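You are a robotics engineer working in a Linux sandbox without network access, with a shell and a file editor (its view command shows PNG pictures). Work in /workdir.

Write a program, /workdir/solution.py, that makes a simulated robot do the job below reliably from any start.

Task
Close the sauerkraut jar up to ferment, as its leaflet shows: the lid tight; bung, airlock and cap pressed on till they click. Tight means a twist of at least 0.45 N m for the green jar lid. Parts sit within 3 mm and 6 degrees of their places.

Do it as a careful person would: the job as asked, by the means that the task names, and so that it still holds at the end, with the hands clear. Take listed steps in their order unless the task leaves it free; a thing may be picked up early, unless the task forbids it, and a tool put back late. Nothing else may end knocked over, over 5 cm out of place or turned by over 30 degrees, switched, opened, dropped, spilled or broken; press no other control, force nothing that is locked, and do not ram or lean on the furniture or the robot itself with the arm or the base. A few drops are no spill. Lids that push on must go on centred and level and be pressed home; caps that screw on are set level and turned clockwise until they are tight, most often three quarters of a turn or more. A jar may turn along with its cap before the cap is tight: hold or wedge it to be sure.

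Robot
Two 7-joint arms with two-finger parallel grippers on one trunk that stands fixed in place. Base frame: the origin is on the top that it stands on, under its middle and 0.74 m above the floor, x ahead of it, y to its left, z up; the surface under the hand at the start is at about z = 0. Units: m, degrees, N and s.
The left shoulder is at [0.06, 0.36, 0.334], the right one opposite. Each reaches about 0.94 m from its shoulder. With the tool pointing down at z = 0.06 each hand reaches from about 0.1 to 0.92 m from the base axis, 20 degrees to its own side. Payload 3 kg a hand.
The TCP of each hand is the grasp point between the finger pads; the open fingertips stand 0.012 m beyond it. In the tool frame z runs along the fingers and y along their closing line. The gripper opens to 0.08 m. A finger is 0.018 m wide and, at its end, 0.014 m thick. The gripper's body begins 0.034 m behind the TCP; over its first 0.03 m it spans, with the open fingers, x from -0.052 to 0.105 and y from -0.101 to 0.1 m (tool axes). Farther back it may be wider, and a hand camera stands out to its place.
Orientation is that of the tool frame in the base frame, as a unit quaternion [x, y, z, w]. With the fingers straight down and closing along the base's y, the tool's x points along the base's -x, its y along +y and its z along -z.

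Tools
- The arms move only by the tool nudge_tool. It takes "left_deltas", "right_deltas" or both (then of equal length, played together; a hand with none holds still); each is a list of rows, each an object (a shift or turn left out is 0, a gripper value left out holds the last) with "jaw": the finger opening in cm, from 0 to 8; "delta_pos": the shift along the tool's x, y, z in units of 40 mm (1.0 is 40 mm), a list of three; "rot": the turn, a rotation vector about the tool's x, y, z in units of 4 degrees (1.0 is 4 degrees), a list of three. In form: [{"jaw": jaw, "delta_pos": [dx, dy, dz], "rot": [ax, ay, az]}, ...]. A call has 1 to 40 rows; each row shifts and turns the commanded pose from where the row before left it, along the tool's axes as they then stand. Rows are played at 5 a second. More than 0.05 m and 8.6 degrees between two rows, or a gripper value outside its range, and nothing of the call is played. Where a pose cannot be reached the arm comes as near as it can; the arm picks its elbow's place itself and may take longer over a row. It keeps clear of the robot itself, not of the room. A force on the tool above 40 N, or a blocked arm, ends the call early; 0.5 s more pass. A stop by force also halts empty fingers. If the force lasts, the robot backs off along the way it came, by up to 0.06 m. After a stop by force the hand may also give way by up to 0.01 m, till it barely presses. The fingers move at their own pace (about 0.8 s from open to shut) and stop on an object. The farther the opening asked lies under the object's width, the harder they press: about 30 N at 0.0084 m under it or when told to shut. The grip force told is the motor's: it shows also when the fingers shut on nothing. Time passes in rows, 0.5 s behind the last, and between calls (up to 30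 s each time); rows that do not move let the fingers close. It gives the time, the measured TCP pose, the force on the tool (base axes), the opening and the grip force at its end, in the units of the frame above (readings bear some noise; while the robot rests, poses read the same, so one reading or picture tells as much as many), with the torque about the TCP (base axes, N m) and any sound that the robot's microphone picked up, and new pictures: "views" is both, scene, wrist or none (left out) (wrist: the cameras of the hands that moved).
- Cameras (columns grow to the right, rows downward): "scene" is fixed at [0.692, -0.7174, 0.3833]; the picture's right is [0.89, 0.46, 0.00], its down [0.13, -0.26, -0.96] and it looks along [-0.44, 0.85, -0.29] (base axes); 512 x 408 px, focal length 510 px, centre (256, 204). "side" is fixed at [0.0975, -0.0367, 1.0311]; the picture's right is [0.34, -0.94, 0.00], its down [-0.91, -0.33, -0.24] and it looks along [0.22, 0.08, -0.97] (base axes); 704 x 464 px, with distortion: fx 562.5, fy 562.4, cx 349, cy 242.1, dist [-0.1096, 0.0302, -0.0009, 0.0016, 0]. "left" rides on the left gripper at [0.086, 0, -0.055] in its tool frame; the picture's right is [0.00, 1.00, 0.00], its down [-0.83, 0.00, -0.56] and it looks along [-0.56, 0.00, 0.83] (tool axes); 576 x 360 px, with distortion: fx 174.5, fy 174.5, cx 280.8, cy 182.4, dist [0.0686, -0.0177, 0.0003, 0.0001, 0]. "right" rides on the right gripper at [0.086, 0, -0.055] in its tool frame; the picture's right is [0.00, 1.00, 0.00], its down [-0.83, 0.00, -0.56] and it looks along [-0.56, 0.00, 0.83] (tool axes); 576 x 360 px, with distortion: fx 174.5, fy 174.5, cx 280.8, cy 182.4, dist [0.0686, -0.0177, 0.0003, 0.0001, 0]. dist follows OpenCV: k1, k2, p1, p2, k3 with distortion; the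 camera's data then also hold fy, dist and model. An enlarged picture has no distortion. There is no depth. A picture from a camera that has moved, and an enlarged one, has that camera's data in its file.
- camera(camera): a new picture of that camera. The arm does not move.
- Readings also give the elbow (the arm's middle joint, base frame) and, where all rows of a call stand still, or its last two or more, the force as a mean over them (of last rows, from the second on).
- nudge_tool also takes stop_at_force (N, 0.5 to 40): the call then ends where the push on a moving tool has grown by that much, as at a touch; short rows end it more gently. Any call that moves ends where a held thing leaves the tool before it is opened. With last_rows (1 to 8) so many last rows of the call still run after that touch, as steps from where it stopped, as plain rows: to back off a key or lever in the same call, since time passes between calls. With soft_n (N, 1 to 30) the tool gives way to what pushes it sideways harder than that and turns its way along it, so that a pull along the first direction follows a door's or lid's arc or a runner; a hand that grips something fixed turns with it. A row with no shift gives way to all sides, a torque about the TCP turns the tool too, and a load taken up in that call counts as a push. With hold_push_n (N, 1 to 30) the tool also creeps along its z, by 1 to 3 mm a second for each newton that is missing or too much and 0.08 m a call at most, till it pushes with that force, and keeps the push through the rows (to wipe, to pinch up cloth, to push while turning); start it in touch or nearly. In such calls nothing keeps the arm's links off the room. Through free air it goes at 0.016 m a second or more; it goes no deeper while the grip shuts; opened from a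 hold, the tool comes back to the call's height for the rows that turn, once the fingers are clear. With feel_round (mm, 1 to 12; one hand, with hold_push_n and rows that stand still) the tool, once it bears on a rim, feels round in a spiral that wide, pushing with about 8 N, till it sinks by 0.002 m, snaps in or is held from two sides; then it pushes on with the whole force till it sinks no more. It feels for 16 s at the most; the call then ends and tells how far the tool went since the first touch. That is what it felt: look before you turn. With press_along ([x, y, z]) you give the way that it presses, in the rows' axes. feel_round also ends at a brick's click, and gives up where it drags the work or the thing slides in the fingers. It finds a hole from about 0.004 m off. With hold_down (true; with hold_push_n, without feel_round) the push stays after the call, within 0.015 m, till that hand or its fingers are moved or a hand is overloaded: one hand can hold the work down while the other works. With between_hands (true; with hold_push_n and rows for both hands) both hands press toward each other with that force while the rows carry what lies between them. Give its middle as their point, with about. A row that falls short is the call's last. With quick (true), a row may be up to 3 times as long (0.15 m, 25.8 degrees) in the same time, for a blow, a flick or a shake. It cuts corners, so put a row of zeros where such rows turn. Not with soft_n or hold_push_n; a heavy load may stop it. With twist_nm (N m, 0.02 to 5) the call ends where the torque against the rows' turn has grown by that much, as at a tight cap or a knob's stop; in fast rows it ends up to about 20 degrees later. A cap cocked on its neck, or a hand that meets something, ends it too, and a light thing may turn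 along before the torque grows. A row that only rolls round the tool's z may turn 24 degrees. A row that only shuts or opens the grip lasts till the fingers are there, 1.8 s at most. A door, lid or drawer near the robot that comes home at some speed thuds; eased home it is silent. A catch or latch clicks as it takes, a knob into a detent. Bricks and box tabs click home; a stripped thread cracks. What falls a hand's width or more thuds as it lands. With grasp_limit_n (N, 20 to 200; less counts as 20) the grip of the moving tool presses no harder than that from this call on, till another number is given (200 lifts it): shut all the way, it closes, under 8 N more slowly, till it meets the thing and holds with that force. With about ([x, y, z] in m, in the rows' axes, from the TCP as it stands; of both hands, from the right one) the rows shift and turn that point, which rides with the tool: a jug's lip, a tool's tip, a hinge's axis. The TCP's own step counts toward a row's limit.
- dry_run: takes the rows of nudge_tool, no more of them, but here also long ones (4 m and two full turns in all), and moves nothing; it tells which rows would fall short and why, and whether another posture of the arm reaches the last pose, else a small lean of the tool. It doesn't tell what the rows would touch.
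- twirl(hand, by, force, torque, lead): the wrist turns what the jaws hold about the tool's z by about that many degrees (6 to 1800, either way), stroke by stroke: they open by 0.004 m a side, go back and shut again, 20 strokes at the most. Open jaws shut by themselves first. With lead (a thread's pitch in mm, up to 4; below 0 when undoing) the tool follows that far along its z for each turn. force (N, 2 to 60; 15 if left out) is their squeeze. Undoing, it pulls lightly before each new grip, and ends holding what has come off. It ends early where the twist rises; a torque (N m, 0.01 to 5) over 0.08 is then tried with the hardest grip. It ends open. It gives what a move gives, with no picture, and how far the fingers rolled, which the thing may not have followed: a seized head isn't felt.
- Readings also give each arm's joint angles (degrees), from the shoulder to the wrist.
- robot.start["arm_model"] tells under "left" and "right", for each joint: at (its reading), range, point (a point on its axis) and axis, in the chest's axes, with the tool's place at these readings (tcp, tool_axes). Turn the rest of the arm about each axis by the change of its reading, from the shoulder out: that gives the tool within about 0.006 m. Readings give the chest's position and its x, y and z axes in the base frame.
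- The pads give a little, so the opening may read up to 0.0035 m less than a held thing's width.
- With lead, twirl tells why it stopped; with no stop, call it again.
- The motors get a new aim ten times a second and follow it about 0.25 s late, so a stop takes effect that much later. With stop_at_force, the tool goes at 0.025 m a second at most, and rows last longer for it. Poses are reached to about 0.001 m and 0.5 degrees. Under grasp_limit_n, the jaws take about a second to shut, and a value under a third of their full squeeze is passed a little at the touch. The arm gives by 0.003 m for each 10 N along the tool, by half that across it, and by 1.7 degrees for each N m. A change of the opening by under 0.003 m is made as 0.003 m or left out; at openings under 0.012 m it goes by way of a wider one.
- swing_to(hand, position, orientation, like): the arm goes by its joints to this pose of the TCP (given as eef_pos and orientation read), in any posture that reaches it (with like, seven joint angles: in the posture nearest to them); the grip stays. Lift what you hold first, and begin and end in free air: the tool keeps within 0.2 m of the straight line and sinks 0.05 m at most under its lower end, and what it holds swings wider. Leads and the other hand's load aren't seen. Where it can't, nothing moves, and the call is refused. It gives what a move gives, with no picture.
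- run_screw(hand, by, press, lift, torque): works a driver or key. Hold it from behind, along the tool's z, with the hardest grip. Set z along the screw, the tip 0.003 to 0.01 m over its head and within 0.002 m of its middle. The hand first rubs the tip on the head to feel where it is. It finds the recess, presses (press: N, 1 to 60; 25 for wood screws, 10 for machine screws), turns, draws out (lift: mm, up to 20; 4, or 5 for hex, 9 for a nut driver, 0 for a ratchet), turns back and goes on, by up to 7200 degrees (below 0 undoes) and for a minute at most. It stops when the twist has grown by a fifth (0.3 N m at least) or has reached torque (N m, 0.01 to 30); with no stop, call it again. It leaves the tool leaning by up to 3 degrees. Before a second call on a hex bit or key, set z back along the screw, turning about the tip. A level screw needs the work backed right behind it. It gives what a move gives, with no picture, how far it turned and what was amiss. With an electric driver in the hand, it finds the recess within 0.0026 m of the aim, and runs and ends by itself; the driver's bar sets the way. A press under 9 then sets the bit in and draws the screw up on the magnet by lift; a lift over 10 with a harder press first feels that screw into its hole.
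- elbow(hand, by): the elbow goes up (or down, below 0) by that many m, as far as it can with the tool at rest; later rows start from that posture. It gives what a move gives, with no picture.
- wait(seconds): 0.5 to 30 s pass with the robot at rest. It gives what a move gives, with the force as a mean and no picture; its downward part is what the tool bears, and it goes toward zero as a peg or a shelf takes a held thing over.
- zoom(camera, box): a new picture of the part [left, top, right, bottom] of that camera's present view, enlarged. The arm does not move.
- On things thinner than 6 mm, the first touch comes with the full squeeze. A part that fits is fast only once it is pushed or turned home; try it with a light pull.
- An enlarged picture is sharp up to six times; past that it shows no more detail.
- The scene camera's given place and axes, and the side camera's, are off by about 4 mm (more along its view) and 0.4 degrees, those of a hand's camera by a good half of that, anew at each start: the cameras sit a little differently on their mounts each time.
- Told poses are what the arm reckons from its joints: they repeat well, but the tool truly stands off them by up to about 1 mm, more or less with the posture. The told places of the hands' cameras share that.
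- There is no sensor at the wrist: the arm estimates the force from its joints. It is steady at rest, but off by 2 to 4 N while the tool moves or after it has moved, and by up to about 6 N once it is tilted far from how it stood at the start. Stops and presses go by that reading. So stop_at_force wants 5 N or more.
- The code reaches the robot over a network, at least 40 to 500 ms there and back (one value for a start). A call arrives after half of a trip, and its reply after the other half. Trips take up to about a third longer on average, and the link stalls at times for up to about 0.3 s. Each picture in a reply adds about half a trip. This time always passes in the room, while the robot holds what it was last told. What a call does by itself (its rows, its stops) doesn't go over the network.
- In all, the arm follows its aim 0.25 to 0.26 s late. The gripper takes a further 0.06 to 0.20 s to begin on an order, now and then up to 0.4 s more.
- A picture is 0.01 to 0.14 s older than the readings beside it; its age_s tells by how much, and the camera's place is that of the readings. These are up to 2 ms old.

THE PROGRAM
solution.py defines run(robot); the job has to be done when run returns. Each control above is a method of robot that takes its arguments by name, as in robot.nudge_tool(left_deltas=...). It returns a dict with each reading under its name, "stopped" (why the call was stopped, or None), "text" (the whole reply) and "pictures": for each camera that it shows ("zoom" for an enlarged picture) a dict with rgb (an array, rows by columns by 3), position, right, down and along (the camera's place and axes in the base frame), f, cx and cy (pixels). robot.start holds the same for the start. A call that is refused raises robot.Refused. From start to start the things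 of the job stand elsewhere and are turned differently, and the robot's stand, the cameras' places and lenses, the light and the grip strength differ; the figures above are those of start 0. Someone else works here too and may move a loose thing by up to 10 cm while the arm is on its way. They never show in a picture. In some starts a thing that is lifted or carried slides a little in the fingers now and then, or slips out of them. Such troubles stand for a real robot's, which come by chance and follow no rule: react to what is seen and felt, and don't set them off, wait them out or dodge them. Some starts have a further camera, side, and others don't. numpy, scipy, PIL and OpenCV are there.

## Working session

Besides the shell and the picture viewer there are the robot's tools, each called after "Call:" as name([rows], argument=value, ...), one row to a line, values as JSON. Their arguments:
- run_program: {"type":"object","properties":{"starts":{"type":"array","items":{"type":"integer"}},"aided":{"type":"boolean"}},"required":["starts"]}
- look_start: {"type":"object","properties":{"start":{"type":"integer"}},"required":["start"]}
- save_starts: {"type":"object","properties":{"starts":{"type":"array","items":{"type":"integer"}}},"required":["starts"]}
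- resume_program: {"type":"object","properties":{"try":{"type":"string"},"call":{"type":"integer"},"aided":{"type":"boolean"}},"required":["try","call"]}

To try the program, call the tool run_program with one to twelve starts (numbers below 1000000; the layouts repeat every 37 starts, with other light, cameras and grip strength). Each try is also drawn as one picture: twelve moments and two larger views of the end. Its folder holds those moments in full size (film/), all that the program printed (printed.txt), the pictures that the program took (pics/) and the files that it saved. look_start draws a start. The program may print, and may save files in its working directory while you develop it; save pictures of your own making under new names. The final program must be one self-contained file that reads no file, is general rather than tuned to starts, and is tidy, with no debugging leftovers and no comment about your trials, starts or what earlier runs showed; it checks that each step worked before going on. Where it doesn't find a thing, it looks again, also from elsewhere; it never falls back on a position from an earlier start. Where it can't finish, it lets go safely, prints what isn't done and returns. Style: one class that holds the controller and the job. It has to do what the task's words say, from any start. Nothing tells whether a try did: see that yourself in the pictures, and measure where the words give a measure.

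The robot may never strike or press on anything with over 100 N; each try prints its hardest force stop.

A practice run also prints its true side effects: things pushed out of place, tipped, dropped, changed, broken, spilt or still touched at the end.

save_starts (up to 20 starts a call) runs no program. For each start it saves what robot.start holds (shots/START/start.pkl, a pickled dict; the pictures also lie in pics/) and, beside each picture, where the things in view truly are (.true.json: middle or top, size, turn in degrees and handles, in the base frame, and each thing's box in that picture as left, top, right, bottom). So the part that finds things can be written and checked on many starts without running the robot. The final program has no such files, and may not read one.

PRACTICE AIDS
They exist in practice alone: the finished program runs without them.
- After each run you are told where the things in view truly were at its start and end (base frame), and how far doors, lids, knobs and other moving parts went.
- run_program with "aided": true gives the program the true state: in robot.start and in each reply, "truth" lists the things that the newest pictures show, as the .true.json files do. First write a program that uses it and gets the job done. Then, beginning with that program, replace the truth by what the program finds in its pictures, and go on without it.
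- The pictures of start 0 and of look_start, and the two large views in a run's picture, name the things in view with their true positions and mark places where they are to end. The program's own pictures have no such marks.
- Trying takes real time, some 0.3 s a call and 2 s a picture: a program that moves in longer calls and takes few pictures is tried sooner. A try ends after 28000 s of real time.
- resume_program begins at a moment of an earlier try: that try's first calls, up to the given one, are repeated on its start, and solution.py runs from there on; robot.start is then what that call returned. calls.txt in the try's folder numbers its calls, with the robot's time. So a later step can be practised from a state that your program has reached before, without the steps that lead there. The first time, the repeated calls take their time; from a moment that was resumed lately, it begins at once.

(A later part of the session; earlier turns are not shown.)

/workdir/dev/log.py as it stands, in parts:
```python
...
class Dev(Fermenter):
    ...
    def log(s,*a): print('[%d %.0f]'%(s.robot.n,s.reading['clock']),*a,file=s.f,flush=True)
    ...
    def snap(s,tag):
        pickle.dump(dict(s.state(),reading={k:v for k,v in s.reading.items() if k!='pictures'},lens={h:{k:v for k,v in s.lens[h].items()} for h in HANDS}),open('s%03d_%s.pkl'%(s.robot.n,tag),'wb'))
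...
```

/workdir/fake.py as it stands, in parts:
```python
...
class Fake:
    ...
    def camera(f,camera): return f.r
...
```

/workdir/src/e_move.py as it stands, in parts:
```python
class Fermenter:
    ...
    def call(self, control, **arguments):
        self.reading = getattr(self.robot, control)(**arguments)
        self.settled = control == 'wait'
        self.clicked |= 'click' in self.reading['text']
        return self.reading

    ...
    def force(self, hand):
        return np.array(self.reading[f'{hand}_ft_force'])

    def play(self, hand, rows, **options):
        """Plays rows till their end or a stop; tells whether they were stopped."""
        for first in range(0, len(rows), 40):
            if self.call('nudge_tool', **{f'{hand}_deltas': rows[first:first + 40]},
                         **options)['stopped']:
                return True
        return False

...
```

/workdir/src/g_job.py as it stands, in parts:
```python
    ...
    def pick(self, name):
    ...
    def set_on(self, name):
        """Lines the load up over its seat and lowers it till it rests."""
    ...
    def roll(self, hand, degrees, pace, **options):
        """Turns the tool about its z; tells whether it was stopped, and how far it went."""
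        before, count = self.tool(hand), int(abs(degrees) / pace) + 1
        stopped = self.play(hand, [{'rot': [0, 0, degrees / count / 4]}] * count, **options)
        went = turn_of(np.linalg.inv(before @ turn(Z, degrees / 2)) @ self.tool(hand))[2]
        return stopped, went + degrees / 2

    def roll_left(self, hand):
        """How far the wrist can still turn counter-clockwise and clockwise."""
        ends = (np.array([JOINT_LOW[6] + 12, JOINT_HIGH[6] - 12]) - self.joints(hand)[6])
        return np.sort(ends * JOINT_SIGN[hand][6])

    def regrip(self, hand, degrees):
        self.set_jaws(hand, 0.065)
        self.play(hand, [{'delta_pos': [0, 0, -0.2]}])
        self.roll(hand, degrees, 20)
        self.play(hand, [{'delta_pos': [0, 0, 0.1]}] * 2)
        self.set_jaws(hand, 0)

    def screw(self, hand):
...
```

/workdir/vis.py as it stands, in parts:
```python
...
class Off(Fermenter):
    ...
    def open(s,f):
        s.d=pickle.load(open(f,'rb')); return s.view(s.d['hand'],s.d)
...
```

```bash
cd /workdir; cat src/f_find.py src/g_job.py
```

```text
    def view(self, hand, shot):
        rgb = np.float32(shot['rgb'])
        view = SimpleNamespace(hand=hand, eye=self.eye(hand), focal=shot['f'], rgb=rgb,
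                               centre=np.array([shot['cx'], shot['cy']]), field=edge_field(rgb),
                               free=np.ones(rgb.shape[:2], np.float32))
        view.paper = np.zeros_like(view.free)
        if 'leaflet' in self.poses:
            view.paper = silhouette(view, SHAPES['leaflet'], self.poses['leaflet'])
        view.free[:3] = view.free[-3:] = view.free[:, :3] = view.free[:, -3:] = 0
        for box in BLINDS:
            corners = np.transpose(grid(*box)) / 1000 + self.opening(hand) / 2 * Y
            for side in (1, -1):
                pixels = project(view, carry(self.tool(hand), corners * [1, side, 1]))[0]
                cv2.fillConvexPoly(view.free, cv2.convexHull(np.int32(pixels)), 0)
        return view

    def edges(self, view, name, pose):
        """The points and tangents of a thing's edges that would show at that pose."""
        shape, eye = SHAPES[name], view.eye[:3, 3]
        if shape.table is None:
            points, tangents = wire_edges(np.stack([shape.face, np.roll(shape.face, 1, 0)], 1), 40)
        else:
            points, tangents = round_edges(shape, local(pose, eye))
        points, tangents = carry(pose, points), tangents @ pose[:3, :3].T
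        sights = points[:, None] + np.arange(0.004, 0.16, 0.004)[:, None] * unit(eye - points)[:, None]
        seen = sample(view.free, project(view, points)[0][None])[0] > 0.99
        for other, place in self.placed().items():
            if other != name and seen.any() and SHAPES[other].table is not None:
                seen[seen] = distance(SHAPES[other], local(place, sights[seen])).min(1) > -0.0005
        return points[seen], tangents[seen]

    def placed(self):
        """The poses of all things, the one in the hand included."""
        if not self.load:
            return self.poses
        return {**self.poses, self.load.name: self.tool(self.load.hand) @ self.load.pose}


    # ----- Finding things -----

    def likely_places(self, view, name, middle, radius, level):
        """Upright poses around a point at which the picture shows a thing's colour and size."""
        shape = SHAPES[name]
        x, y, yaw = grid(*[np.arange(-radius, radius, shape.spacing)] * 2, shape.yaws)
        near = np.hypot(x, y) < radius
        poses = shift(np.c_[x + middle[0], y + middle[1], 0 * x + level][near]) @ turn(Z, yaw[near])
        like, scores = likeness(view, self.wood[view.hand], shape.colour), 0
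        for points, sign in ((shape.within, 1), (shape.around, -1)):
            pixels = np.clip(project(view, carry(poses, points))[0], 0, np.array(like.shape[::-1]) - 1)
            values = np.where(view.free > 0, like, -0.6)[tuple(pixels.astype(int).T[::-1])]
            scores = scores + sign * values.mean(0) / 2
        middles = carry(poses, shape.middle[None])[:, 0]
        probes = middles * [1, 1, 0] + Z * (level + BOARD * (0.5 if 'board' in name else 1.2))
        for other, place in self.poses.items():
            if other not in self.stack:
                scores[distance(SHAPES[other], local(place, probes)) < -0.002] = -1
        for _ in range(4):
            best = scores.argmax()
            if scores[best] < 0.25:
                break
            yield poses[best]
            scores[np.linalg.norm(middles - middles[best], axis=1) < shape.reach] = -1

    def resting_poses(self, name, middle, level):
        """The ways in which a thing can lie on that level."""
        shape = SHAPES[name]
        return [shift([*middle[:2], level + height]) @ turn(Z, heading) @ turn(Y, tilt)
                @ shift(-shape.middle) for tilt, height in shape.rests
                for heading in np.arange(0, 360, 15 / max(np.sin(np.radians(tilt)), 0.01))]

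    def recognise(self, view, name, guesses, slack):
        """The pose that explains the picture best, from these guesses; None if none does.

        slack is in mm and degrees, along the base's axes, or the tool's for a thing in the hand."""
        shape, slack = SHAPES[name], np.array(slack) / [1000, 1000, 1000, 1, 1, 1]
        like = likeness(view, self.wood[view.hand], shape.colour)
        axes = self.tool(self.load.hand)[:3, :3] if self.load and self.load.name == name else np.eye(3)
        area = max(silhouette(view, shape, guesses[0]).sum(), 50)
        lines = view.field / (np.linalg.norm(view.field, axis=-1, keepdims=True) + 1)
        clues, matches, fits = shrink(np.dstack([like, lines * view.free[..., None]])), [], []
        for guess in guesses:
            pixels, _, _, doubled = edge_normals(view, *self.edges(view, name, guess))
            marks = np.dstack([silhouette(view, shape, guess) / area, np.zeros_like(lines)])
            marks[pixels[:, 1].astype(int), pixels[:, 0].astype(int), 1:] = doubled / 130
            score, move = slide(view, clues, shrink(marks), carry(guess, shape.middle[None])[0],
                                axes[:, 2], 0.015 + shape.reach / 10)
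            matches.append((score, move @ guess))
        ranked = sorted(matches[3:], key=lambda match: -match[0])
        widest = int(np.clip(np.sqrt(area) / 12, 5, 14))
        for start in [guesses[0]] + [pose for _, pose in matches[:3] + ranked[:6]]:
            pose, support = fit_edges(view, lambda pose: self.edges(view, name, pose), start,
                                      shape.middle, slack, (widest, widest // 2 + 1, 3), axes)
            mask = silhouette(view, shape, pose) * view.free
            cover = (like * mask).sum()
            fits.append((cover / area + (support - 0.4).sum() / 100, support.mean(),
                         cover / max(mask.sum(), 50), pose))
        score, support, fill, pose = max(fits, key=lambda fit: fit[0])
        self.fits = fits
        shaded = name in self.stack or self.load and self.load.name == name
        return pose if support + (0.6 if shaded else fill) / 5 > 0.72 else None

    def look_at(self, hand, name, guesses, slack):
        shape = SHAPES[name]
        view = self.picture(hand, carry(guesses[0], shape.middle[None])[0], shape.reach + 0.012)
        return self.recognise(view, name, guesses, slack)

    def calibrate(self, hand):
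        """Finds where the camera truly sits by its view of the fingers."""
        tool, (points, tangents) = self.tool(hand), pad_edges(self.opening(hand))
        pose, support = fit_edges(
            self.picture(hand, tool[:3, 3], 0.058),
            lambda pose: (carry(pose, points), tangents @ pose[:3, :3].T), tool, np.zeros(3),
            [0.005] * 3 + [0.01] * 3, (24, 12, 6, 3))
        if support.mean() < 0.65:
            raise self.Trouble(f'the {hand} camera does not show the fingers')
        self.camera[hand] = shift(-local(tool, pose[:3, 3])) @ self.camera[hand]

    def overview(self, hand, spot):
        """A wide picture from high over a spot."""
        self.stand_back(hand, spot, 0.5, (80,), (-20, 0, 20), (20,))
        if hand not in self.wood:
            self.calibrate(hand)
        view = self.picture(hand, spot + 0.06 * X, 0.36)
        if hand not in self.wood:
            table = np.transpose(grid(np.arange(0.14, 0.5, 0.01), np.arange(-0.5, 0.6, 0.01), [0]))
            pixels = project(view, table)[0][None]
            self.wood[hand] = np.median(sample(view.rgb, pixels)[sample(view.free, pixels) > 0.99], 0)
        return view

    def search(self, view, name, spot, level=0):
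        """Tries the likely places of a thing in a wide picture; gives its pose or None."""
        radius = 0.42 if name == 'leaflet' else 0.3
        if name == 'stand':
            if 'small board' not in self.poses:
                return None
            spot, radius, level = self.poses['small board'][:3, 3], 0.075, BOARD
        loose = name in STEPS and name not in self.stack
        for place in self.likely_places(view, name, spot, radius, level):
            guesses = self.resting_poses(name, place[:3, 3], level + BOARD / 2) if loose else [place]
            slack = (8, 8, 5, 10, 10, 10) if loose else (20, 20, 1, 0.2, 0.2, 5)
            pose = self.look_at(view.hand, name, guesses, slack)
            if pose is not None:
                return pose
        return None

    def survey(self):
        """Looks from one lookout after another till every thing is found."""
        for hand, *spot in LOOKOUTS:
            spot = np.array([*spot, 0])
            try:
                view = self.overview(hand, spot)
            except self.Trouble:
                continue
            for name in SHAPES:
                if name not in self.poses:
                    pose = self.search(view, name, spot)
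                    if pose is not None:
                        self.poses[name] = pose
            if len(self.poses) == len(SHAPES):
                break
        missing = [name for name in ('leaflet', 'jar', *STEPS) if name not in self.poses]
        if missing:
            raise self.Trouble('not found: ' + ', '.join(missing))
        self.stack, self.unseen_height = ['jar'], 0

    def find_again(self, name, level=0):
        """Looks for a thing that is not where it was, first from over its last place."""
        last = self.poses[name][:3, 3] * [1, 1, 0]
        spots = sorted((np.array([*spot, 0]) for _, *spot in LOOKOUTS),
                       key=lambda spot: np.linalg.norm(spot - last))
        known = self.poses.pop(name)
        for spot in [last] + spots:
            try:
                view = self.overview(self.load.hand if self.load else self.nearest_hands(spot)[0], spot)
            except self.Trouble:
                continue
            pose = self.search(view, name, spot, level)
            if pose is not None:
                self.poses[name] = known
                return self.note(name, pose)
        self.poses[name] = known
        raise self.Trouble(f'the {name} is nowhere to be seen')

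    def note(self, name, pose):
        """Takes a thing's new pose; the jar and all that is on it shift together."""
        if name in self.stack:
            middle = SHAPES[name].middle[None]
            move = shift((carry(pose, middle) - carry(self.poses[name], middle))[0])
            self.poses.update({other: move @ self.poses[other] for other in self.stack})
        self.poses[name] = pose

    def nearest_hands(self, point):
        return sorted(HANDS, key=lambda hand: np.linalg.norm(point - SHOULDER[hand]))

    def inspect(self, name):
        """Takes a close, slanting look at a loose part, along its axis if it lies."""
        shape = SHAPES[name]
        for attempt in range(3):
            pose = self.poses[name]
            middle = carry(pose, shape.middle[None])[0]
            headings = np.arange(0, 360, 20)
            if abs(pose[2, 2]) < 0.7:
                headings = np.degrees(np.arctan2(pose[1, 2], pose[0, 2])) + np.add.outer(
                    [0, 180], [-40, -20, 0, 20, 40]).ravel()
            hand = self.nearest_hands(middle)[0]
            self.stand_back(hand, middle, 0.17 + shape.radius, (50, 62), headings, skip=(name,))
            level = carry(pose, ring(*shape.profile.T))[..., 2].min()
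            pose = self.look_at(hand, name, [pose] + self.resting_poses(name, middle, level),
                                (6, 6, 6, 12, 12, 12))
            if pose is not None:
                return self.note(name, pose)
            self.find_again(name)
        raise self.Trouble(f'the {name} cannot be made out')

    # ----- Taking a part -----

    def seat(self, name, above=0):
        step = STEPS[name]
        return self.poses[step.host] @ shift(Z * (step.seat + above))

    def clear_height(self, name):
        """How far over its seat a part just clears the jar and all that is on it."""
        top = max(self.poses[other][2, 3] + SHAPES[other].height for other in self.stack)
        return top + 0.004 - self.seat(name)[2, 3]

    def ways_to_hold(self, name, pose, grips, opening):
        """The tool poses of grips all round a part's axis, and what their lack of room costs."""
        heading = np.degrees(np.arctan2(pose[1, 2], pose[0, 2]))
        frame = shift(pose[:3, 3]) @ turn(Z, heading) @ turn(Y, angle_between(pose[:3, 2], Z))
        tools = frame @ SPINS @ grips[:, None]
        spheres = hand_spheres(opening)
        room = (tools[..., 2, :3] @ spheres[:, :3].T + tools[..., 2, 3:] - spheres[:, 3]).min(-1)
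        free = (room > 0) & (tools[..., 2, 2] < 0.1)
        room[~free] = -1
        room[free] = self.hand_room(tools[free], opening, (name,))
        return tools, np.where(room > 0.0003, 0.002 / (np.abs(room) + 0.001), np.inf)

    def choose_grip(self, hand, name, goal, rise):
        """The best grip with which a hand can take a part and bring it down to a goal."""
        pose, options, choices = self.poses[name], [], []
        for hold in STEPS[name].holds:
            grips, tilts, costs = grips_on(name, *hold)
            width = hold[1]
            puts, put_costs = self.ways_to_hold(name, goal, grips, width + 0.005)
            for play, extra in ((0.012, 0), (0.005, 0.7)):
                opening = min(width + play, 0.08)
                takes, take_costs = self.ways_to_hold(name, pose, grips, opening)
                totals = costs + extra + take_costs.min(1) + put_costs.min(1) / 3
                for tilt in np.unique(tilts[np.isfinite(totals)]):
                    best = np.where(tilts == tilt, totals, np.inf).argmin()
                    options.append(SimpleNamespace(
                        rank=totals[best], cost=costs[best] + extra, width=width, opening=opening,
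                        takes=takes[best], take_costs=take_costs[best], puts=puts[best],
                        put_costs=put_costs[best] / 3))
        for grip in sorted(options, key=lambda option: option.rank):
            try:
                cost, spin, grip.joints = self.best_posture(
                    hand, shift([Z * 0.07, Z * 0]) @ grip.takes[:, None], grip.take_costs, PARKED)
                cost += self.best_posture(
                    hand, shift([Z * rise, Z * 0]) @ grip.puts[:, None], grip.put_costs, PARKED)[0]
            except self.Trouble:
                continue
            grip.hand, grip.pose = hand, np.linalg.inv(pose) @ grip.takes[spin]
            choices.append((cost + grip.cost, grip))
            if len(choices) == 6:
                break
        return min(choices, key=lambda choice: choice[0], default=(0, None))[1]

    def take(self, name, grip):
        hand = grip.hand
        self.park(OTHER[hand])
        self.swing(hand, grip.joints)
        pose = self.look_at(hand, name, [self.poses[name]], (3, 3, 2, 3, 3, 3))
        if pose is None:
            raise self.Trouble(f'the {name} is not where it was')
        self.note(name, pose)
        tool = pose @ grip.pose
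        if self.hand_room(tool, grip.opening, (name,)) < -0.002:
            raise self.Trouble(f'there is no room for the fingers at the {name}')
        self.set_jaws(hand, grip.opening)
        for height in (0.035, 0):
            if self.glide(hand, shift(Z * height) @ tool, 0.004, stop_at_force=7):
                break
        if np.linalg.norm(self.tool(hand)[:3, 3] - tool[:3, 3]) > 0.003:
            raise self.Trouble(f'the fingers met something on their way to the {name}')
        self.set_jaws(hand, 0)
        if not -0.005 < self.opening(hand) - grip.width < 0.003:
            self.mark('closed at %s' % self.opening(hand))
            self.set_jaws(hand, grip.opening)
            raise self.Trouble(f'the fingers did not close on the {name}')
        held = np.linalg.inv(grip.pose)
        self.load = SimpleNamespace(hand=hand, name=name, pose=held, width=self.opening(hand))
        del self.poses[name]
        self.glide(hand, shift(Z * 0.07) @ self.tool(hand))

    def pick(self, name):
        self.inspect(name)
        for hand in self.nearest_hands(self.poses[name][:3, 3]):
            grip = self.choose_grip(hand, name, self.seat(name, STEPS[name].loose),
                                    self.clear_height(name) + 0.025 - STEPS[name].loose)
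            if grip:
                return self.take(name, grip)
        raise self.Trouble(f'the {name} cannot be gripped as it lies')

    # ----- Putting it on -----

    def holding(self, goal):
        """The tool pose, turned as little as can be, that puts the load's axis on a goal's."""
        held = self.tool(self.load.hand) @ self.load.pose
        turned_to = swivel(held[:3, 2], goal[:3, 2]) @ shift(-held[:3, 3]) @ self.tool(self.load.hand)
        return shift(goal[:3, 3]) @ turned_to

    def height_over_seat(self, name):
        return local(self.seat(name), self.placed()[name][:3, 3])[2]

    def carry_over(self, goal, rise):
        """Brings the load to that far above a goal, in a posture from which it can go down."""
        hand, name = self.load.hand, self.load.name
        tools, costs = self.ways_to_hold(name, shift(Z * 0.004) @ goal,
                                         np.linalg.inv(self.load.pose)[None], self.load.width + 0.005)
        tracks = shift([Z * (rise - 0.004), Z * -0.004]) @ tools[0, :, None]
        self.swing(hand, self.best_posture(hand, tracks, costs[0])[2])

    def check_load(self):
        """Measures how the part sits between the fingers."""
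        hand, name = self.load.hand, self.load.name
        pose = self.look_at(hand, name, [self.placed()[name]], (4, 1, 4, 2, 8, 2))
        if pose is None:
            raise self.Trouble(f'the {name} does not sit right in the fingers')
        self.load.pose = np.linalg.inv(self.tool(hand)) @ pose

    def check_host(self, hand, name):
        """Measures the thing that a part goes on; looks for the jar if it has been moved."""
        host = STEPS[name].host
        lean = 2 if host == 'body' else 0.3
        pose = self.look_at(hand, host, [self.poses[host]], (5, 5, 1.5, lean, lean, lean))
        if pose is None:
            mark = [other for other in self.stack if SHAPES[other].radius > 0.03][-1]
            self.find_again(mark, self.poses[mark][2, 3])
            raise self.Trouble('the jar is not where it was')
        self.note(host, pose)

    def set_on(self, name):
        """Lines the load up over its seat and lowers it till it rests."""
        hand, step, clear = self.load.hand, STEPS[name], self.clear_height(name)
        self.carry_over(self.seat(name, step.loose), clear + 0.025 - step.loose)
        self.check_load()
        self.check_host(hand, name)
        for _ in range(2):
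            if self.glide(hand, self.holding(self.seat(name, clear)), 0.004, stop_at_force=7):
                raise self.Trouble(f'the {name} met something over the jar')
        lowest = step.loose if name == 'bell' else step.loose - 0.005
        self.glide(hand, self.holding(self.seat(name, lowest)), 0.0015, stop_at_force=6)
        self.mark('set on %.1f' % (1000 * self.height_over_seat(name)))

    def let_go(self):
        hand, name = self.load.hand, self.load.name
        self.poses[name], width = self.placed()[name], self.load.width
        self.load = None
        self.set_jaws(hand, width + 0.007)
        self.glide(hand, shift(Z * 0.06) @ self.tool(hand))

    def press(self, hand, name):
        """Presses a part home with both fingertips; tells how high it then stands over its seat."""
        step, top = STEPS[name], self.seat(name, SHAPES[name].height + 0.012)
        tools = shift(top[:3, 3]) @ SPINS @ POINTING_DOWN
        tracks = shift([Z * 0.05, Z * 0]) @ tools[:, None]
        _, spin, joints = self.best_posture(hand, tracks, np.zeros(len(tracks)))
        self.swing(hand, joints)
        self.set_jaws(hand, step.press_jaws)
        self.glide(hand, tools[spin], 0.003, stop_at_force=6)
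        for push in (12, 20, 27):
            self.play(hand, [{}] * 8, hold_push_n=push)
            self.mark('press %d: %.1f' % (push, 1000 * (self.tool(hand)[2, 3] - top[2, 3])))
        self.glide(hand, shift(Z * 0.05) @ self.tool(hand))

    # ----- The lid -----

    def roll(self, hand, degrees, pace, **options):
        """Turns the tool about its z; tells whether it was stopped, and how far it went."""
        before, count = self.tool(hand), int(abs(degrees) / pace) + 1
        stopped = self.play(hand, [{'rot': [0, 0, degrees / count / 4]}] * count, **options)
        went = turn_of(np.linalg.inv(before @ turn(Z, degrees / 2)) @ self.tool(hand))[2]
        return stopped, went + degrees / 2

    def roll_left(self, hand):
        """How far the wrist can still turn counter-clockwise and clockwise."""
        ends = (np.array([JOINT_LOW[6] + 12, JOINT_HIGH[6] - 12]) - self.joints(hand)[6])
        return np.sort(ends * JOINT_SIGN[hand][6])

    def regrip(self, hand, degrees):
        self.set_jaws(hand, 0.065)
        self.play(hand, [{'delta_pos': [0, 0, -0.2]}])
        self.roll(hand, degrees, 20)
        self.play(hand, [{'delta_pos': [0, 0, 0.1]}] * 2)
        self.set_jaws(hand, 0)

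    def screw(self, hand):
        turned = 0
        while turned < 900:
            back, ahead = self.roll_left(hand)
            stopped, went = self.roll(hand, min(ahead, 170), 6, hold_push_n=14, twist_nm=0.3)
            turned += went
            self.mark('screw %d %.1f' % (turned, 1000 * self.height_over_seat('lid')))
            if stopped:
                break
            self.regrip(hand, max(self.roll_left(hand)[0], -170))

    def plan_wedge(self, hand):
        """Where the other hand's open fingers can brace the jar while this one turns the lid.

        Gives the wrist's roll to the stroke's start, the bracing pose and the posture before it."""
        other, choices = OTHER[hand], []
        back, ahead = self.roll_left(hand)
        for roll in np.arange(back, ahead - STROKE, 12):
            toward = (self.tool(hand) @ turn(Z, roll + STROKE / 2))[:3, 0] * [1, 1, 0]
            tools = shift(self.poses['jar'][:3, 3]) @ swivel(-X, toward) @ WEDGES
            room = self.hand_room(tools, 0.08, self.stack)
            rolls = (roll + np.linspace(0, STROKE, 3)) * JOINT_SIGN[hand][6]
            try:
                cost, index, joints = self.best_posture(
                    other, shift([toward * -0.03, 0 * X]) @ tools[:, None],
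                    np.where(room > 0.003, 0.004 / np.abs(room), np.inf),
                    self.joints(hand) + np.outer(rolls, np.eye(7)[6]))
            except self.Trouble:
                continue
            choices.append((cost, roll, tools[index], joints))
        if not choices:
            raise self.Trouble('the jar cannot be braced')
        return min(choices, key=lambda choice: choice[0])[1:]

    def tighten(self, hand):
        other = OTHER[hand]
        roll, brace, joints = self.plan_wedge(hand)
        self.mark('wedge %s %s %s %s' % (roll, brace[:3, 3] * 1000, brace[:3, :3].ravel(), joints))
        toward = unit(brace[:3, 2] * [1, 1, 0])
        self.regrip(hand, roll)
        self.swing(other, joints)
        for _ in range(10):
            self.glide(other, shift(toward * 0.01) @ brace, 0.0015, stop_at_force=6)
            self.glide(other, shift(toward * 0.005) @ self.tool(other), 0.002)
            self.mark('brace %s %s' % (self.force(other), self.force(hand)))
            stopped, went = self.roll(hand, STROKE, 1.5, hold_push_n=8, twist_nm=0.8)
            self.mark('tighten %d %s %s %s' % (went, self.reading[hand + '_torque'], self.reading[other + '_torque'], self.force(other)))
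            self.glide(other, shift(toward * -0.012) @ brace, 0.004)
            if stopped:
                break
            self.regrip(hand, -went)
        self.glide(other, shift(toward * -0.03) @ brace)
        self.park(other)

    def add(self, name):
        self.pick(name)
        hand = self.load.hand
        self.set_on(name)
        if name == 'lid':
            self.screw(hand)
            self.tighten(hand)
        self.let_go()
        self.poses[name] = self.seat(name)
        self.stack.append(name)
        if STEPS[name].press_jaws:
            self.press(hand, name)
        self.set_jaws(hand, 0.08)

    def run(self):
        self.survey()
        for name in STEPS:
            self.add(name)


def run(robot):
    Fermenter(robot).run()
```

```bash
cd /workdir; cat dev/log.py mkres.py mk.sh vis.py ov.py; ls runs; ls runs/017_start15
```

```text
# ---------------- development wrapper ----------------
import pickle,time,sys,traceback
NAMES={'jar':'sauerkraut jar','guard':'cabbage guard','weight':'stoneware weight','seal':'jar seal','lid':'green jar lid','bung':'rubber bung','body':'airlock body','bell':'airlock bell','cap':'airlock cap','large board':'jar parts board','small board':'airlock board','leaflet':'fermenting jar leaflet'}
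np.set_printoptions(precision=1,suppress=True,linewidth=200)
class Proxy:
    def __init__(p,robot): p.r=robot; p.n=0; p.start=robot.start; p.Refused=robot.Refused; p.truth={}; p.note(robot.start)
    def note(p,r):
        for t in r.get('truth') or []: p.truth[t['name']]=t
    def __getattr__(p,k):
        def f(**a):
            p.n+=1; r=getattr(p.r,k)(**a); p.note(r); return r
        return f
STATE=('camera','wood','poses','stack','load','unseen_height')
class Dev(Fermenter):
    def __init__(s,robot):
        Fermenter.__init__(s,Proxy(robot)); s.nv=0; s.f=open('log.txt','w')
    def log(s,*a): print('[%d %.0f]'%(s.robot.n,s.reading['clock']),*a,file=s.f,flush=True)
    def mark(s,t): s.log('*',t)
    def state(s): return pickle.loads(pickle.dumps({k:getattr(s,k) for k in STATE}))
    def snap(s,tag):
        pickle.dump(dict(s.state(),reading={k:v for k,v in s.reading.items() if k!='pictures'},lens={h:{k:v for k,v in s.lens[h].items()} for h in HANDS}),open('s%03d_%s.pkl'%(s.robot.n,tag),'wb'))
    def call(s,control,**a):
        r=Fermenter.call(s,control,**a)
        h=a.get('hand') or ('left' if 'left_deltas' in a else 'right')
        extra=[l for l in r['text'].split('\n') if any(w in l.lower() for w in('sound','heard','short','click','thud'))]
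        if r['stopped'] or extra or 'hold_push_n' in a: s.log('  ',control,h,{k:v for k,v in a.items() if 'deltas' not in k and k not in('position','orientation','like')},(r['stopped'] or '')[:70],extra,'F',s.force(h),'T',r[h+'_torque'],'at',s.tool(h)[:3,3]*1000)
        return r
    def view(s,hand,shot):
        v=Fermenter.view(s,hand,shot); v.n=s.nv
        v.d=dict(shot,hand=hand,tool=s.tool(hand),opening=s.opening(hand),joints={h:s.joints(h) for h in HANDS},truth=dict(s.robot.truth),state=s.state())
        pickle.dump(v.d,open('v%03d.pkl'%s.nv,'wb')); s.nv+=1
        return v
    def recognise(s,view,name,guesses,slack):
        t0=time.process_time(); p=Fermenter.recognise(s,view,name,guesses,slack)
        by=sys._getframe(2).f_code.co_name
        view.d.update(name=name,guesses=guesses,slack=slack,result=p,by=by); pickle.dump(view.d,open('v%03d.pkl'%view.n,'wb'))
        b=max(s.fits,key=lambda f:f[0]); c=carry(b[3],SHAPES[name].middle[None])[0]; t=s.robot.truth.get(NAMES.get(name))
        if SHAPES[name].table is None: c=b[3][:3,3]; t=t and dict(t,centre=[*t['centre'][:2],0])
        s.log('v%d'%view.n,by,name,'OK' if p is not None else 'NO','sc %.2f sup %.2f fill %.2f'%b[:3],'at',c*1000,'tilt %.1f'%angle_between(b[3][:3,2],Z),*(('err',(c-t['centre'])*1000,t['tilt']) if t else ()),'%.1fs'%(time.process_time()-t0))
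        return p
    def take(s,name,grip):
        s.snap('take_'+name); s.log('take',name,grip.hand,'tcp',grip.pose[:3,3]*1000,'tilt %d'%round(np.degrees(np.arctan2(-grip.pose[2,0],-grip.pose[2,2]))),'open',grip.opening,grip.joints)
        Fermenter.take(s,name,grip); s.log('held',s.opening(grip.hand),s.reading[grip.hand+'_grip_force'])
    def check_load(s):
        old=s.load.pose; Fermenter.check_load(s); m=SHAPES[s.load.name].middle[None]
        s.log('  in hand moved',(carry(s.load.pose,m)-carry(old,m))[0]*1000,turn_of(swivel(old[:3,2],s.load.pose[:3,2])))
    def add(s,name):
        s.snap('add_'+name); s.log('=== add',name); Fermenter.add(s,name)
def run(robot):
    s=Dev(robot)
    try: MAIN(s)
    except Exception as e:
        s.log(traceback.format_exc()); s.snap('fail'); print('FAILED',repr(e))
def MAIN(s): s.run()
# mkres.py SNAPGLOB 'body of MAIN' : builds a resume program
import sys,glob,pickle,base64,zlib,os,numpy as np
f=glob.glob(sys.argv[1])[0]; d=pickle.load(open(f,'rb')); d.pop('reading')
for h in d['lens']: d['lens'][h]['rgb']=np.zeros_like(d['lens'][h]['rgb'])
n=int(os.path.basename(f)[1:4])
open('dev/_res.py','w').write('''import base64,zlib
def run(robot):
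    robot.start.setdefault('pictures',{})
    s=Dev(robot); s.__dict__.update(pickle.loads(zlib.decompress(base64.b64decode(%r)))); s.robot.n=%d; s.settled=False
    try: MAIN(s)
    except Exception as e:
        s.log(traceback.format_exc()); s.snap('fail'); print('FAILED',repr(e))
def MAIN(s):
'''%(base64.b64encode(zlib.compress(pickle.dumps(d))),n)+''.join('    '+l+'\n' for l in sys.argv[2].split('\n')))
os.system('./mk.sh dev/log.py dev/_res.py'); print('resume',f.split('/')[1],n)
#!/bin/bash
# mk.sh [extra dev files]: builds solution.py
cd /workdir; cat src/[a-z]_*.py "$@" > solution.py; python -c "import ast;ast.parse(open('solution.py').read())"
import glob,pickle,sys,time,os
exec(''.join(open('/workdir/src/'+f).read() for f in sorted(os.listdir('/workdir/src'))))
sys.path.insert(0,'/workdir')
from mont import mont
np.set_printoptions(precision=2,suppress=True,linewidth=170)
NAMES={'jar':'sauerkraut jar','guard':'cabbage guard','weight':'stoneware weight','seal':'jar seal','lid':'green jar lid','bung':'rubber bung','body':'airlock body','bell':'airlock bell','cap':'airlock cap','large board':'jar parts board','small board':'airlock board','leaflet':'fermenting jar leaflet'}
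class Off(Fermenter):
    def __init__(s):
        Fermenter.__init__(s,SimpleNamespace(start={'pictures':{}})); s.unseen_height=0
    def tool(s,h): return s.d['tool']
    def opening(s,h): return s.d['opening']
    def joints(s,h): return s.d['joints'][h]
    def open(s,f):
        s.d=pickle.load(open(f,'rb')); return s.view(s.d['hand'],s.d)
def draw(view,pts,sup=None,im=None,z=1):
    im=cv2.resize(np.uint8(view.rgb[:,:,::-1]),None,fx=z,fy=z,interpolation=cv2.INTER_CUBIC) if im is None else im
    for i,p in enumerate(project(view,pts)[0]):
        c=(255,0,255) if sup is None or len(sup)!=len(pts) else ((0,255,0) if sup[i]>0.5 else (255,0,0))
        cv2.circle(im,tuple(np.int32(np.clip((p+0.5)*z-0.5,-9999,9999)*16)),16,c,-1,cv2.LINE_AA,4)
    return im
def truth_poses(d,name):
    t=d['truth'].get(NAMES[name]); sh=SHAPES[name]; c=np.array(t['centre'])
    heads=[0] if t['tilt'] in(0,180) else np.arange(0,360,15 if t['tilt']>45 else 45)
    return [shift(c)@turn(Z,a)@turn(Y,t['tilt'])@shift(-Z*sh.height/2) for a in heads]
def best_fit(o,v,name,guesses,slack=(.003,)*3+(5,5,5),reaches=(14,7,3)):
    sh=SHAPES[name]; mid=Z*sh.height/2
    R=[fit_edges(v,lambda p:o.edges(v,name,p),g,mid,np.array(slack),reaches) for g in guesses]
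    return max(R,key=lambda r:(r[1]-0.4).sum())
def finger_mount(run,hand):
    f=glob.glob(run+'/v%s_fingers.pkl'%('00' if hand=='right' else '13'))[0]
    o=Off(); v=o.open(f); T=o.d['tool']; P,D=pad_edges(o.d['opening'])
    p,sup=fit_edges(v,lambda p:(carry(p,P),D@p[:3,:3].T),T,np.zeros(3),[.005]*3+[.01]*3,(24,12,6,3))
    return local(T,p[:3,3])
def crop(im,v,c,rad,z):
    p,dp=project(v,c); r=rad*v.focal/dp*z; p=p*z
    M=np.array([[200/r,0,200-p[0]*200/r],[0,200/r,200-p[1]*200/r]]); return cv2.warpAffine(im,M,(400,400),flags=cv2.INTER_AREA)
class Snap(Fermenter):
    def __init__(s,f):
        d=pickle.load(open(glob.glob(f)[0],'rb')); Fermenter.__init__(s,SimpleNamespace(start=dict(d['reading'],pictures=d['lens']))); s.__dict__.update(d)
# ov.py RUN:v[,v..] ... : overlays the recorded (or best) fit
from vis import *
ims=[];L=[]
for a in sys.argv[1:]:
    run,vs=a.split(':')
    for n in vs.split(','):
        o=Off(); f=glob.glob('runs/%s/v%03d.pkl'%(run.replace('_','_start'),int(n)))[0]; d=pickle.load(open(f,'rb')); o.__dict__.update(d['state']); v=o.open(f)
        if 'name' in d:
            o.recognise(v,d['name'],d['guesses'],d['slack']); b=max(o.fits,key=lambda f:f[0]); P,T=o.edges(v,d['name'],b[3])
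            off,cl=nearest_edges(v,P,T,2)[2:] if len(P) else (np.zeros(0),)*2
            ims.append(draw(v,P,np.minimum(cl*2,1)*np.exp(-(off/2)**2))); L.append('%s %s %s %s sc%.2f s%.2f f%.2f'%(run,n,d['by'],d['name'],*b[:3]))
        else: ims.append(draw(v,np.zeros((0,3)))); L.append(run+' '+n)
mont(ims,'m.png',3 if len(ims)>4 else 2,576,358,L)
003_start0
004_start0
005_start0
006_start15
007_start15
008_start15
009_start15
010_start15
011_start15
012_start15
013_start15
014_start13
014_start2
014_start21
014_start28
014_start34
014_start8
015_start15
015_start3
016_start15
016_start3
017_start15
calls.txt
film
film.png
log.txt
pics
printed.txt
s112_add_lid.pkl
s115_take_lid.pkl
s253_add_bung.pkl
s258_take_bung.pkl
s266_fail.pkl
solution.py
v000.pkl
v001.pkl
v002.pkl
v003.pkl
v004.pkl
v005.pkl
```

View /workdir/runs/017_start15/film.png

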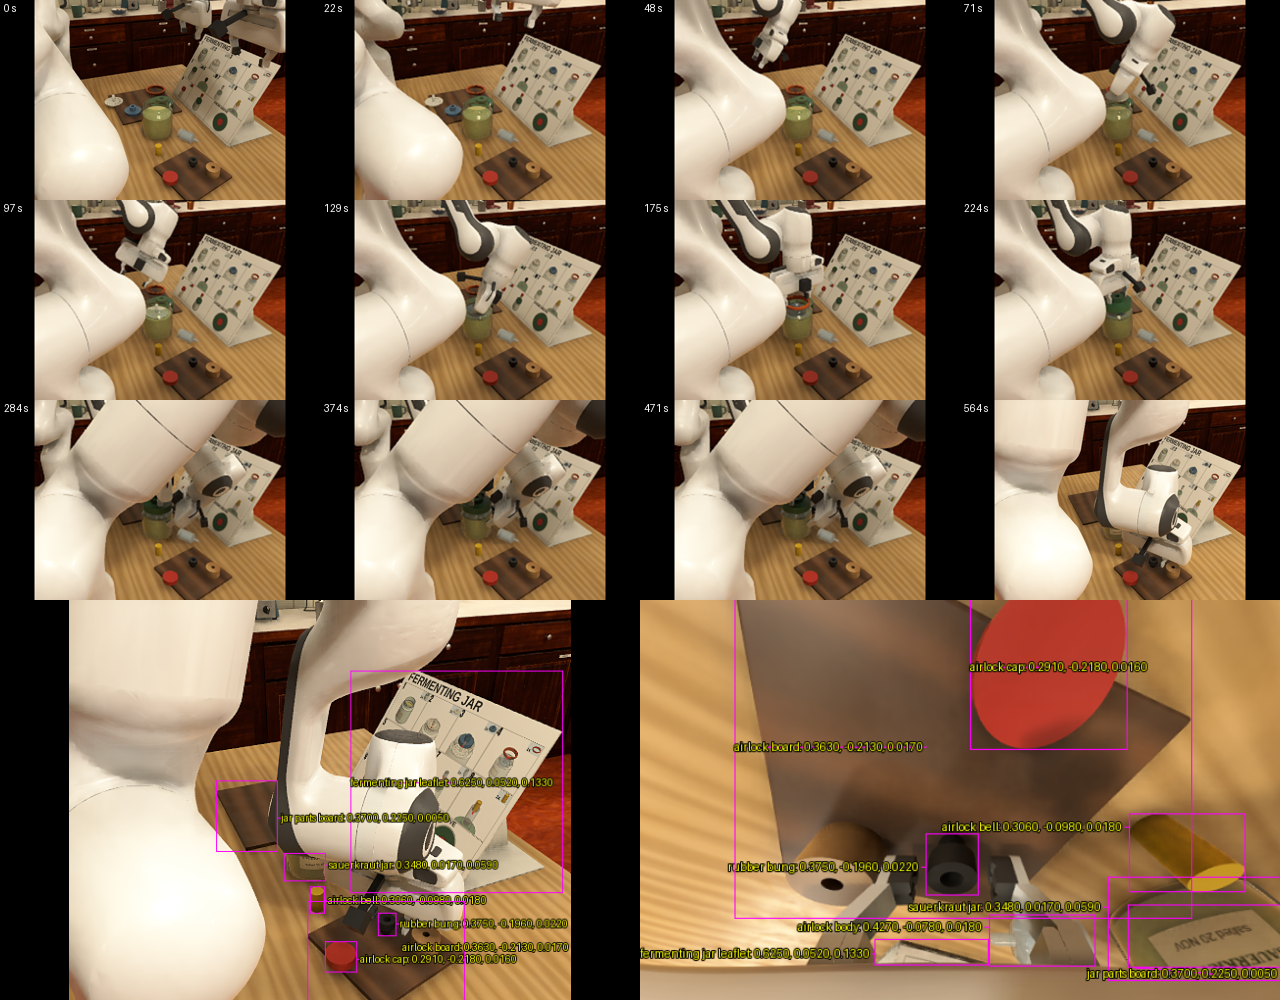

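```bash
cd /workdir; cat runs/017_start15/printed.txt; cat runs/017_start15/calls.txt | sed -n 150,175p | cut -c1-200; ls runs/017_start15/film; python - <<'E'
import pickle,glob
for f in sorted(glob.glob('runs/017_start15/v*.pkl')):
    d=pickle.load(open(f,'rb'))
    for k,t in d['truth'].items():
        if k in('sauerkraut jar','green jar lid','rubber bung'): print(f[-8:],t)
E
```

```text
FAILED Trouble('the fingers did not close on the bung')
150 265.8 s nudge_tool
151 267.8 s nudge_tool
152 268.8 s nudge_tool
153 270.8 s nudge_tool
154 272.0 s nudge_tool
155 273.9 s nudge_tool
156 277.4 s swing_to
157 279.1 s swing_to
158 284.4 s nudge_tool
159 285.9 s nudge_tool
160 298.7 s nudge_tool
161 300.8 s nudge_tool
162 302.5 s nudge_tool
163 303.5 s nudge_tool
164 304.9 s nudge_tool
165 306.1 s nudge_tool
166 308.0 s nudge_tool
167 310.6 s nudge_tool
168 312.0 s nudge_tool
169 323.6 s nudge_tool
170 325.2 s nudge_tool
171 327.0 s nudge_tool
172 328.0 s nudge_tool
173 329.4 s nudge_tool
174 330.6 s nudge_tool
175 332.6 s nudge_tool
00_0s.png
01_22s.png
02_48s.png
03_71s.png
04_97s.png
05_129s.png
06_175s.png
07_224s.png
08_284s.png
09_374s.png
10_471s.png
11_564s.png
v000.pkl {'name': 'sauerkraut jar', 'centre': [0.347, 0.014, 0.059], 'size': [0.108, 0.108, 0.118], 'yaw': 92.0, 'tilt': 0, 'foot_top_z': [0.0, 0.118]}
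v000.pkl {'name': 'green jar lid', 'centre': [0.43, 0.165, 0.028], 'size': [0.101, 0.101, 0.037], 'yaw': -90.0, 'tilt': 0, 'foot_top_z': [0.009, 0.046]}
v000.pkl {'name': 'rubber bung', 'centre': [0.375, -0.195, 0.022], 'size': [0.026, 0.026, 0.025], 'yaw': 24.0, 'tilt': 0, 'foot_top_z': [0.009, 0.034]}
v001.pkl {'name': 'sauerkraut jar', 'centre': [0.347, 0.014, 0.059], 'size': [0.108, 0.108, 0.118], 'yaw': 92.0, 'tilt': 0, 'foot_top_z': [0.0, 0.118]}
v001.pkl {'name': 'green jar lid', 'centre': [0.43, 0.165, 0.028], 'size': [0.101, 0.101, 0.037], 'yaw': -90.0, 'tilt': 0, 'foot_top_z': [0.009, 0.046]}
v001.pkl {'name': 'rubber bung', 'centre': [0.375, -0.195, 0.022], 'size': [0.026, 0.026, 0.025], 'yaw': 24.0, 'tilt': 0, 'foot_top_z': [0.009, 0.034]}
v002.pkl {'name': 'sauerkraut jar', 'centre': [0.347, 0.014, 0.059], 'size': [0.108, 0.108, 0.118], 'yaw': 92.0, 'tilt': 0, 'foot_top_z': [0.0, 0.118]}
v002.pkl {'name': 'green jar lid', 'centre': [0.348, 0.013, 0.17], 'size': [0.101, 0.101, 0.037], 'yaw': -100.0, 'tilt': 0, 'foot_top_z': [0.152, 0.189]}
v002.pkl {'name': 'rubber bung', 'centre': [0.375, -0.195, 0.022], 'size': [0.026, 0.026, 0.025], 'yaw': 24.0, 'tilt': 0, 'foot_top_z': [0.009, 0.034]}
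v003.pkl {'name': 'sauerkraut jar', 'centre': [0.347, 0.014, 0.059], 'size': [0.108, 0.108, 0.118], 'yaw': 92.0, 'tilt': 0, 'foot_top_z': [0.0, 0.118]}
v003.pkl {'name': 'green jar lid', 'centre': [0.348, 0.013, 0.17], 'size': [0.101, 0.101, 0.037], 'yaw': -100.0, 'tilt': 0, 'foot_top_z': [0.152, 0.189]}
v003.pkl {'name': 'rubber bung', 'centre': [0.375, -0.195, 0.022], 'size': [0.026, 0.026, 0.025], 'yaw': 24.0, 'tilt': 0, 'foot_top_z': [0.009, 0.034]}
v004.pkl {'name': 'sauerkraut jar', 'centre': [0.348, 0.017, 0.059], 'size': [0.108, 0.108, 0.118], 'yaw': -16.0, 'tilt': 0, 'foot_top_z': [0.0, 0.118]}
v004.pkl {'name': 'green jar lid', 'centre': [0.348, 0.017, 0.123], 'size': [0.101, 0.101, 0.037], 'yaw': -35.0, 'tilt': 0, 'foot_top_z': [0.105, 0.142]}
v004.pkl {'name': 'rubber bung', 'centre': [0.375, -0.195, 0.022], 'size': [0.026, 0.026, 0.025], 'yaw': 24.0, 'tilt': 0, 'foot_top_z': [0.009, 0.034]}
v005.pkl {'name': 'sauerkraut jar', 'centre': [0.348, 0.017, 0.059], 'size': [0.108, 0.108, 0.118], 'yaw': -16.0, 'tilt': 0, 'foot_top_z': [0.0, 0.118]}
v005.pkl {'name': 'green jar lid', 'centre': [0.348, 0.017, 0.123], 'size': [0.101, 0.101, 0.037], 'yaw': -35.0, 'tilt': 0, 'foot_top_z': [0.105, 0.142]}
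v005.pkl {'name': 'rubber bung', 'centre': [0.375, -0.195, 0.022], 'size': [0.026, 0.026, 0.025], 'yaw': 24.0, 'tilt': 0, 'foot_top_z': [0.009, 0.034]}
```

```bash
cd /workdir; cat > dev/x1.txt <<'E'
s.pick('lid'); h=s.load.hand; s.set_on('lid'); s.screw(h); s.snap('screwed')
def tr(tag):
    s.robot.camera(camera=h); t=s.robot.truth; j,l=t['sauerkraut jar'],t['green jar lid']
    s.log(tag,'jar',j['yaw'],j['centre'],'lid',l['yaw'],l['centre'],'rel',(l['yaw']-j['yaw'])%360)
tr('screwed')
s.regrip(h,s.roll_left(h)[0]); s.log(s.roll_left(h))
for push in (8,15,22,28):
    s.play(h,[{}]*6,hold_push_n=push)
    for k in range(5): s.roll(h,10,2.1,hold_push_n=push)
    s.call('wait',seconds=1); s.log('wait',s.force(h),s.reading[h+'_torque'])
    tr('push %d'%push)
s.log(s.reading['text'])
E
python mkres.py 'runs/016_start15/s112_add_lid.pkl' "$(cat dev/x1.txt)"
```

```text
resume 016_start15 112
```

Call:
resume_program(try="016_start15", call=112, aided=true)

```text
start 15: the program ran to its end; ended at 283 s after 58 calls; force stops 0; side effects: kraut lid is still touched; picture: runs/018_start15/film.png
truly, at the start (base frame, m): sauerkraut jar middle [0.347, 0.014, 0.059], turned 92.0 degrees; cabbage guard middle [0.255, 0.278, 0.027], turned 151.0 degrees; stoneware weight middle [0.305, 0.163, 0.024], turned -90.0 degrees; jar seal middle [0.46, 0.302, 0.015], turned 85.0 degrees; airlock bell middle [0.306, -0.098, 0.018], turned -109.0 degrees; green jar lid middle [0.43, 0.165, 0.028], turned -90.0 degrees; rubber bung middle [0.375, -0.195, 0.022], turned 24.0 degrees; airlock body middle [0.427, -0.078, 0.018], turned -151.0 degrees; airlock cap middle [0.291, -0.218, 0.016], turned -12.0 degrees; fermenting jar leaflet middle [0.625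, 0.052, 0.133], turned -90.0 degrees; airlock board middle [0.363, -0.213, 0.017], turned -77.0 degrees; jar parts board middle [0.37, 0.225, 0.005], turned -90.0 degrees
truly, at the end (base frame, m): sauerkraut jar middle [0.352, 0.012, 0.059], turned 88.0 degrees; cabbage guard middle [0.351, 0.012, 0.097], turned 124.0 degrees; stoneware weight middle [0.351, 0.013, 0.098], turned -67.0 degrees; jar seal middle [0.352, 0.011, 0.117], turned 19.0 degrees; airlock bell middle [0.306, -0.098, 0.018], turned -109.0 degrees; green jar lid middle [0.352, 0.012, 0.128], turned 20.0 degrees; rubber bung middle [0.375, -0.195, 0.022], turned 24.0 degrees; airlock body middle [0.427, -0.078, 0.018], turned -151.0 degrees; airlock cap middle [0.291, -0.218, 0.016], turned -12.0 degrees; jar parts board middle [0.37, 0.225, 0.005], turned -90.0 degrees; airlock board middle [0.363, -0.213, 0.017], turned -77.0 degrees; fermenting jar leaflet middle [0.625, 0.052, 0.133], turned -90.0 degrees
```

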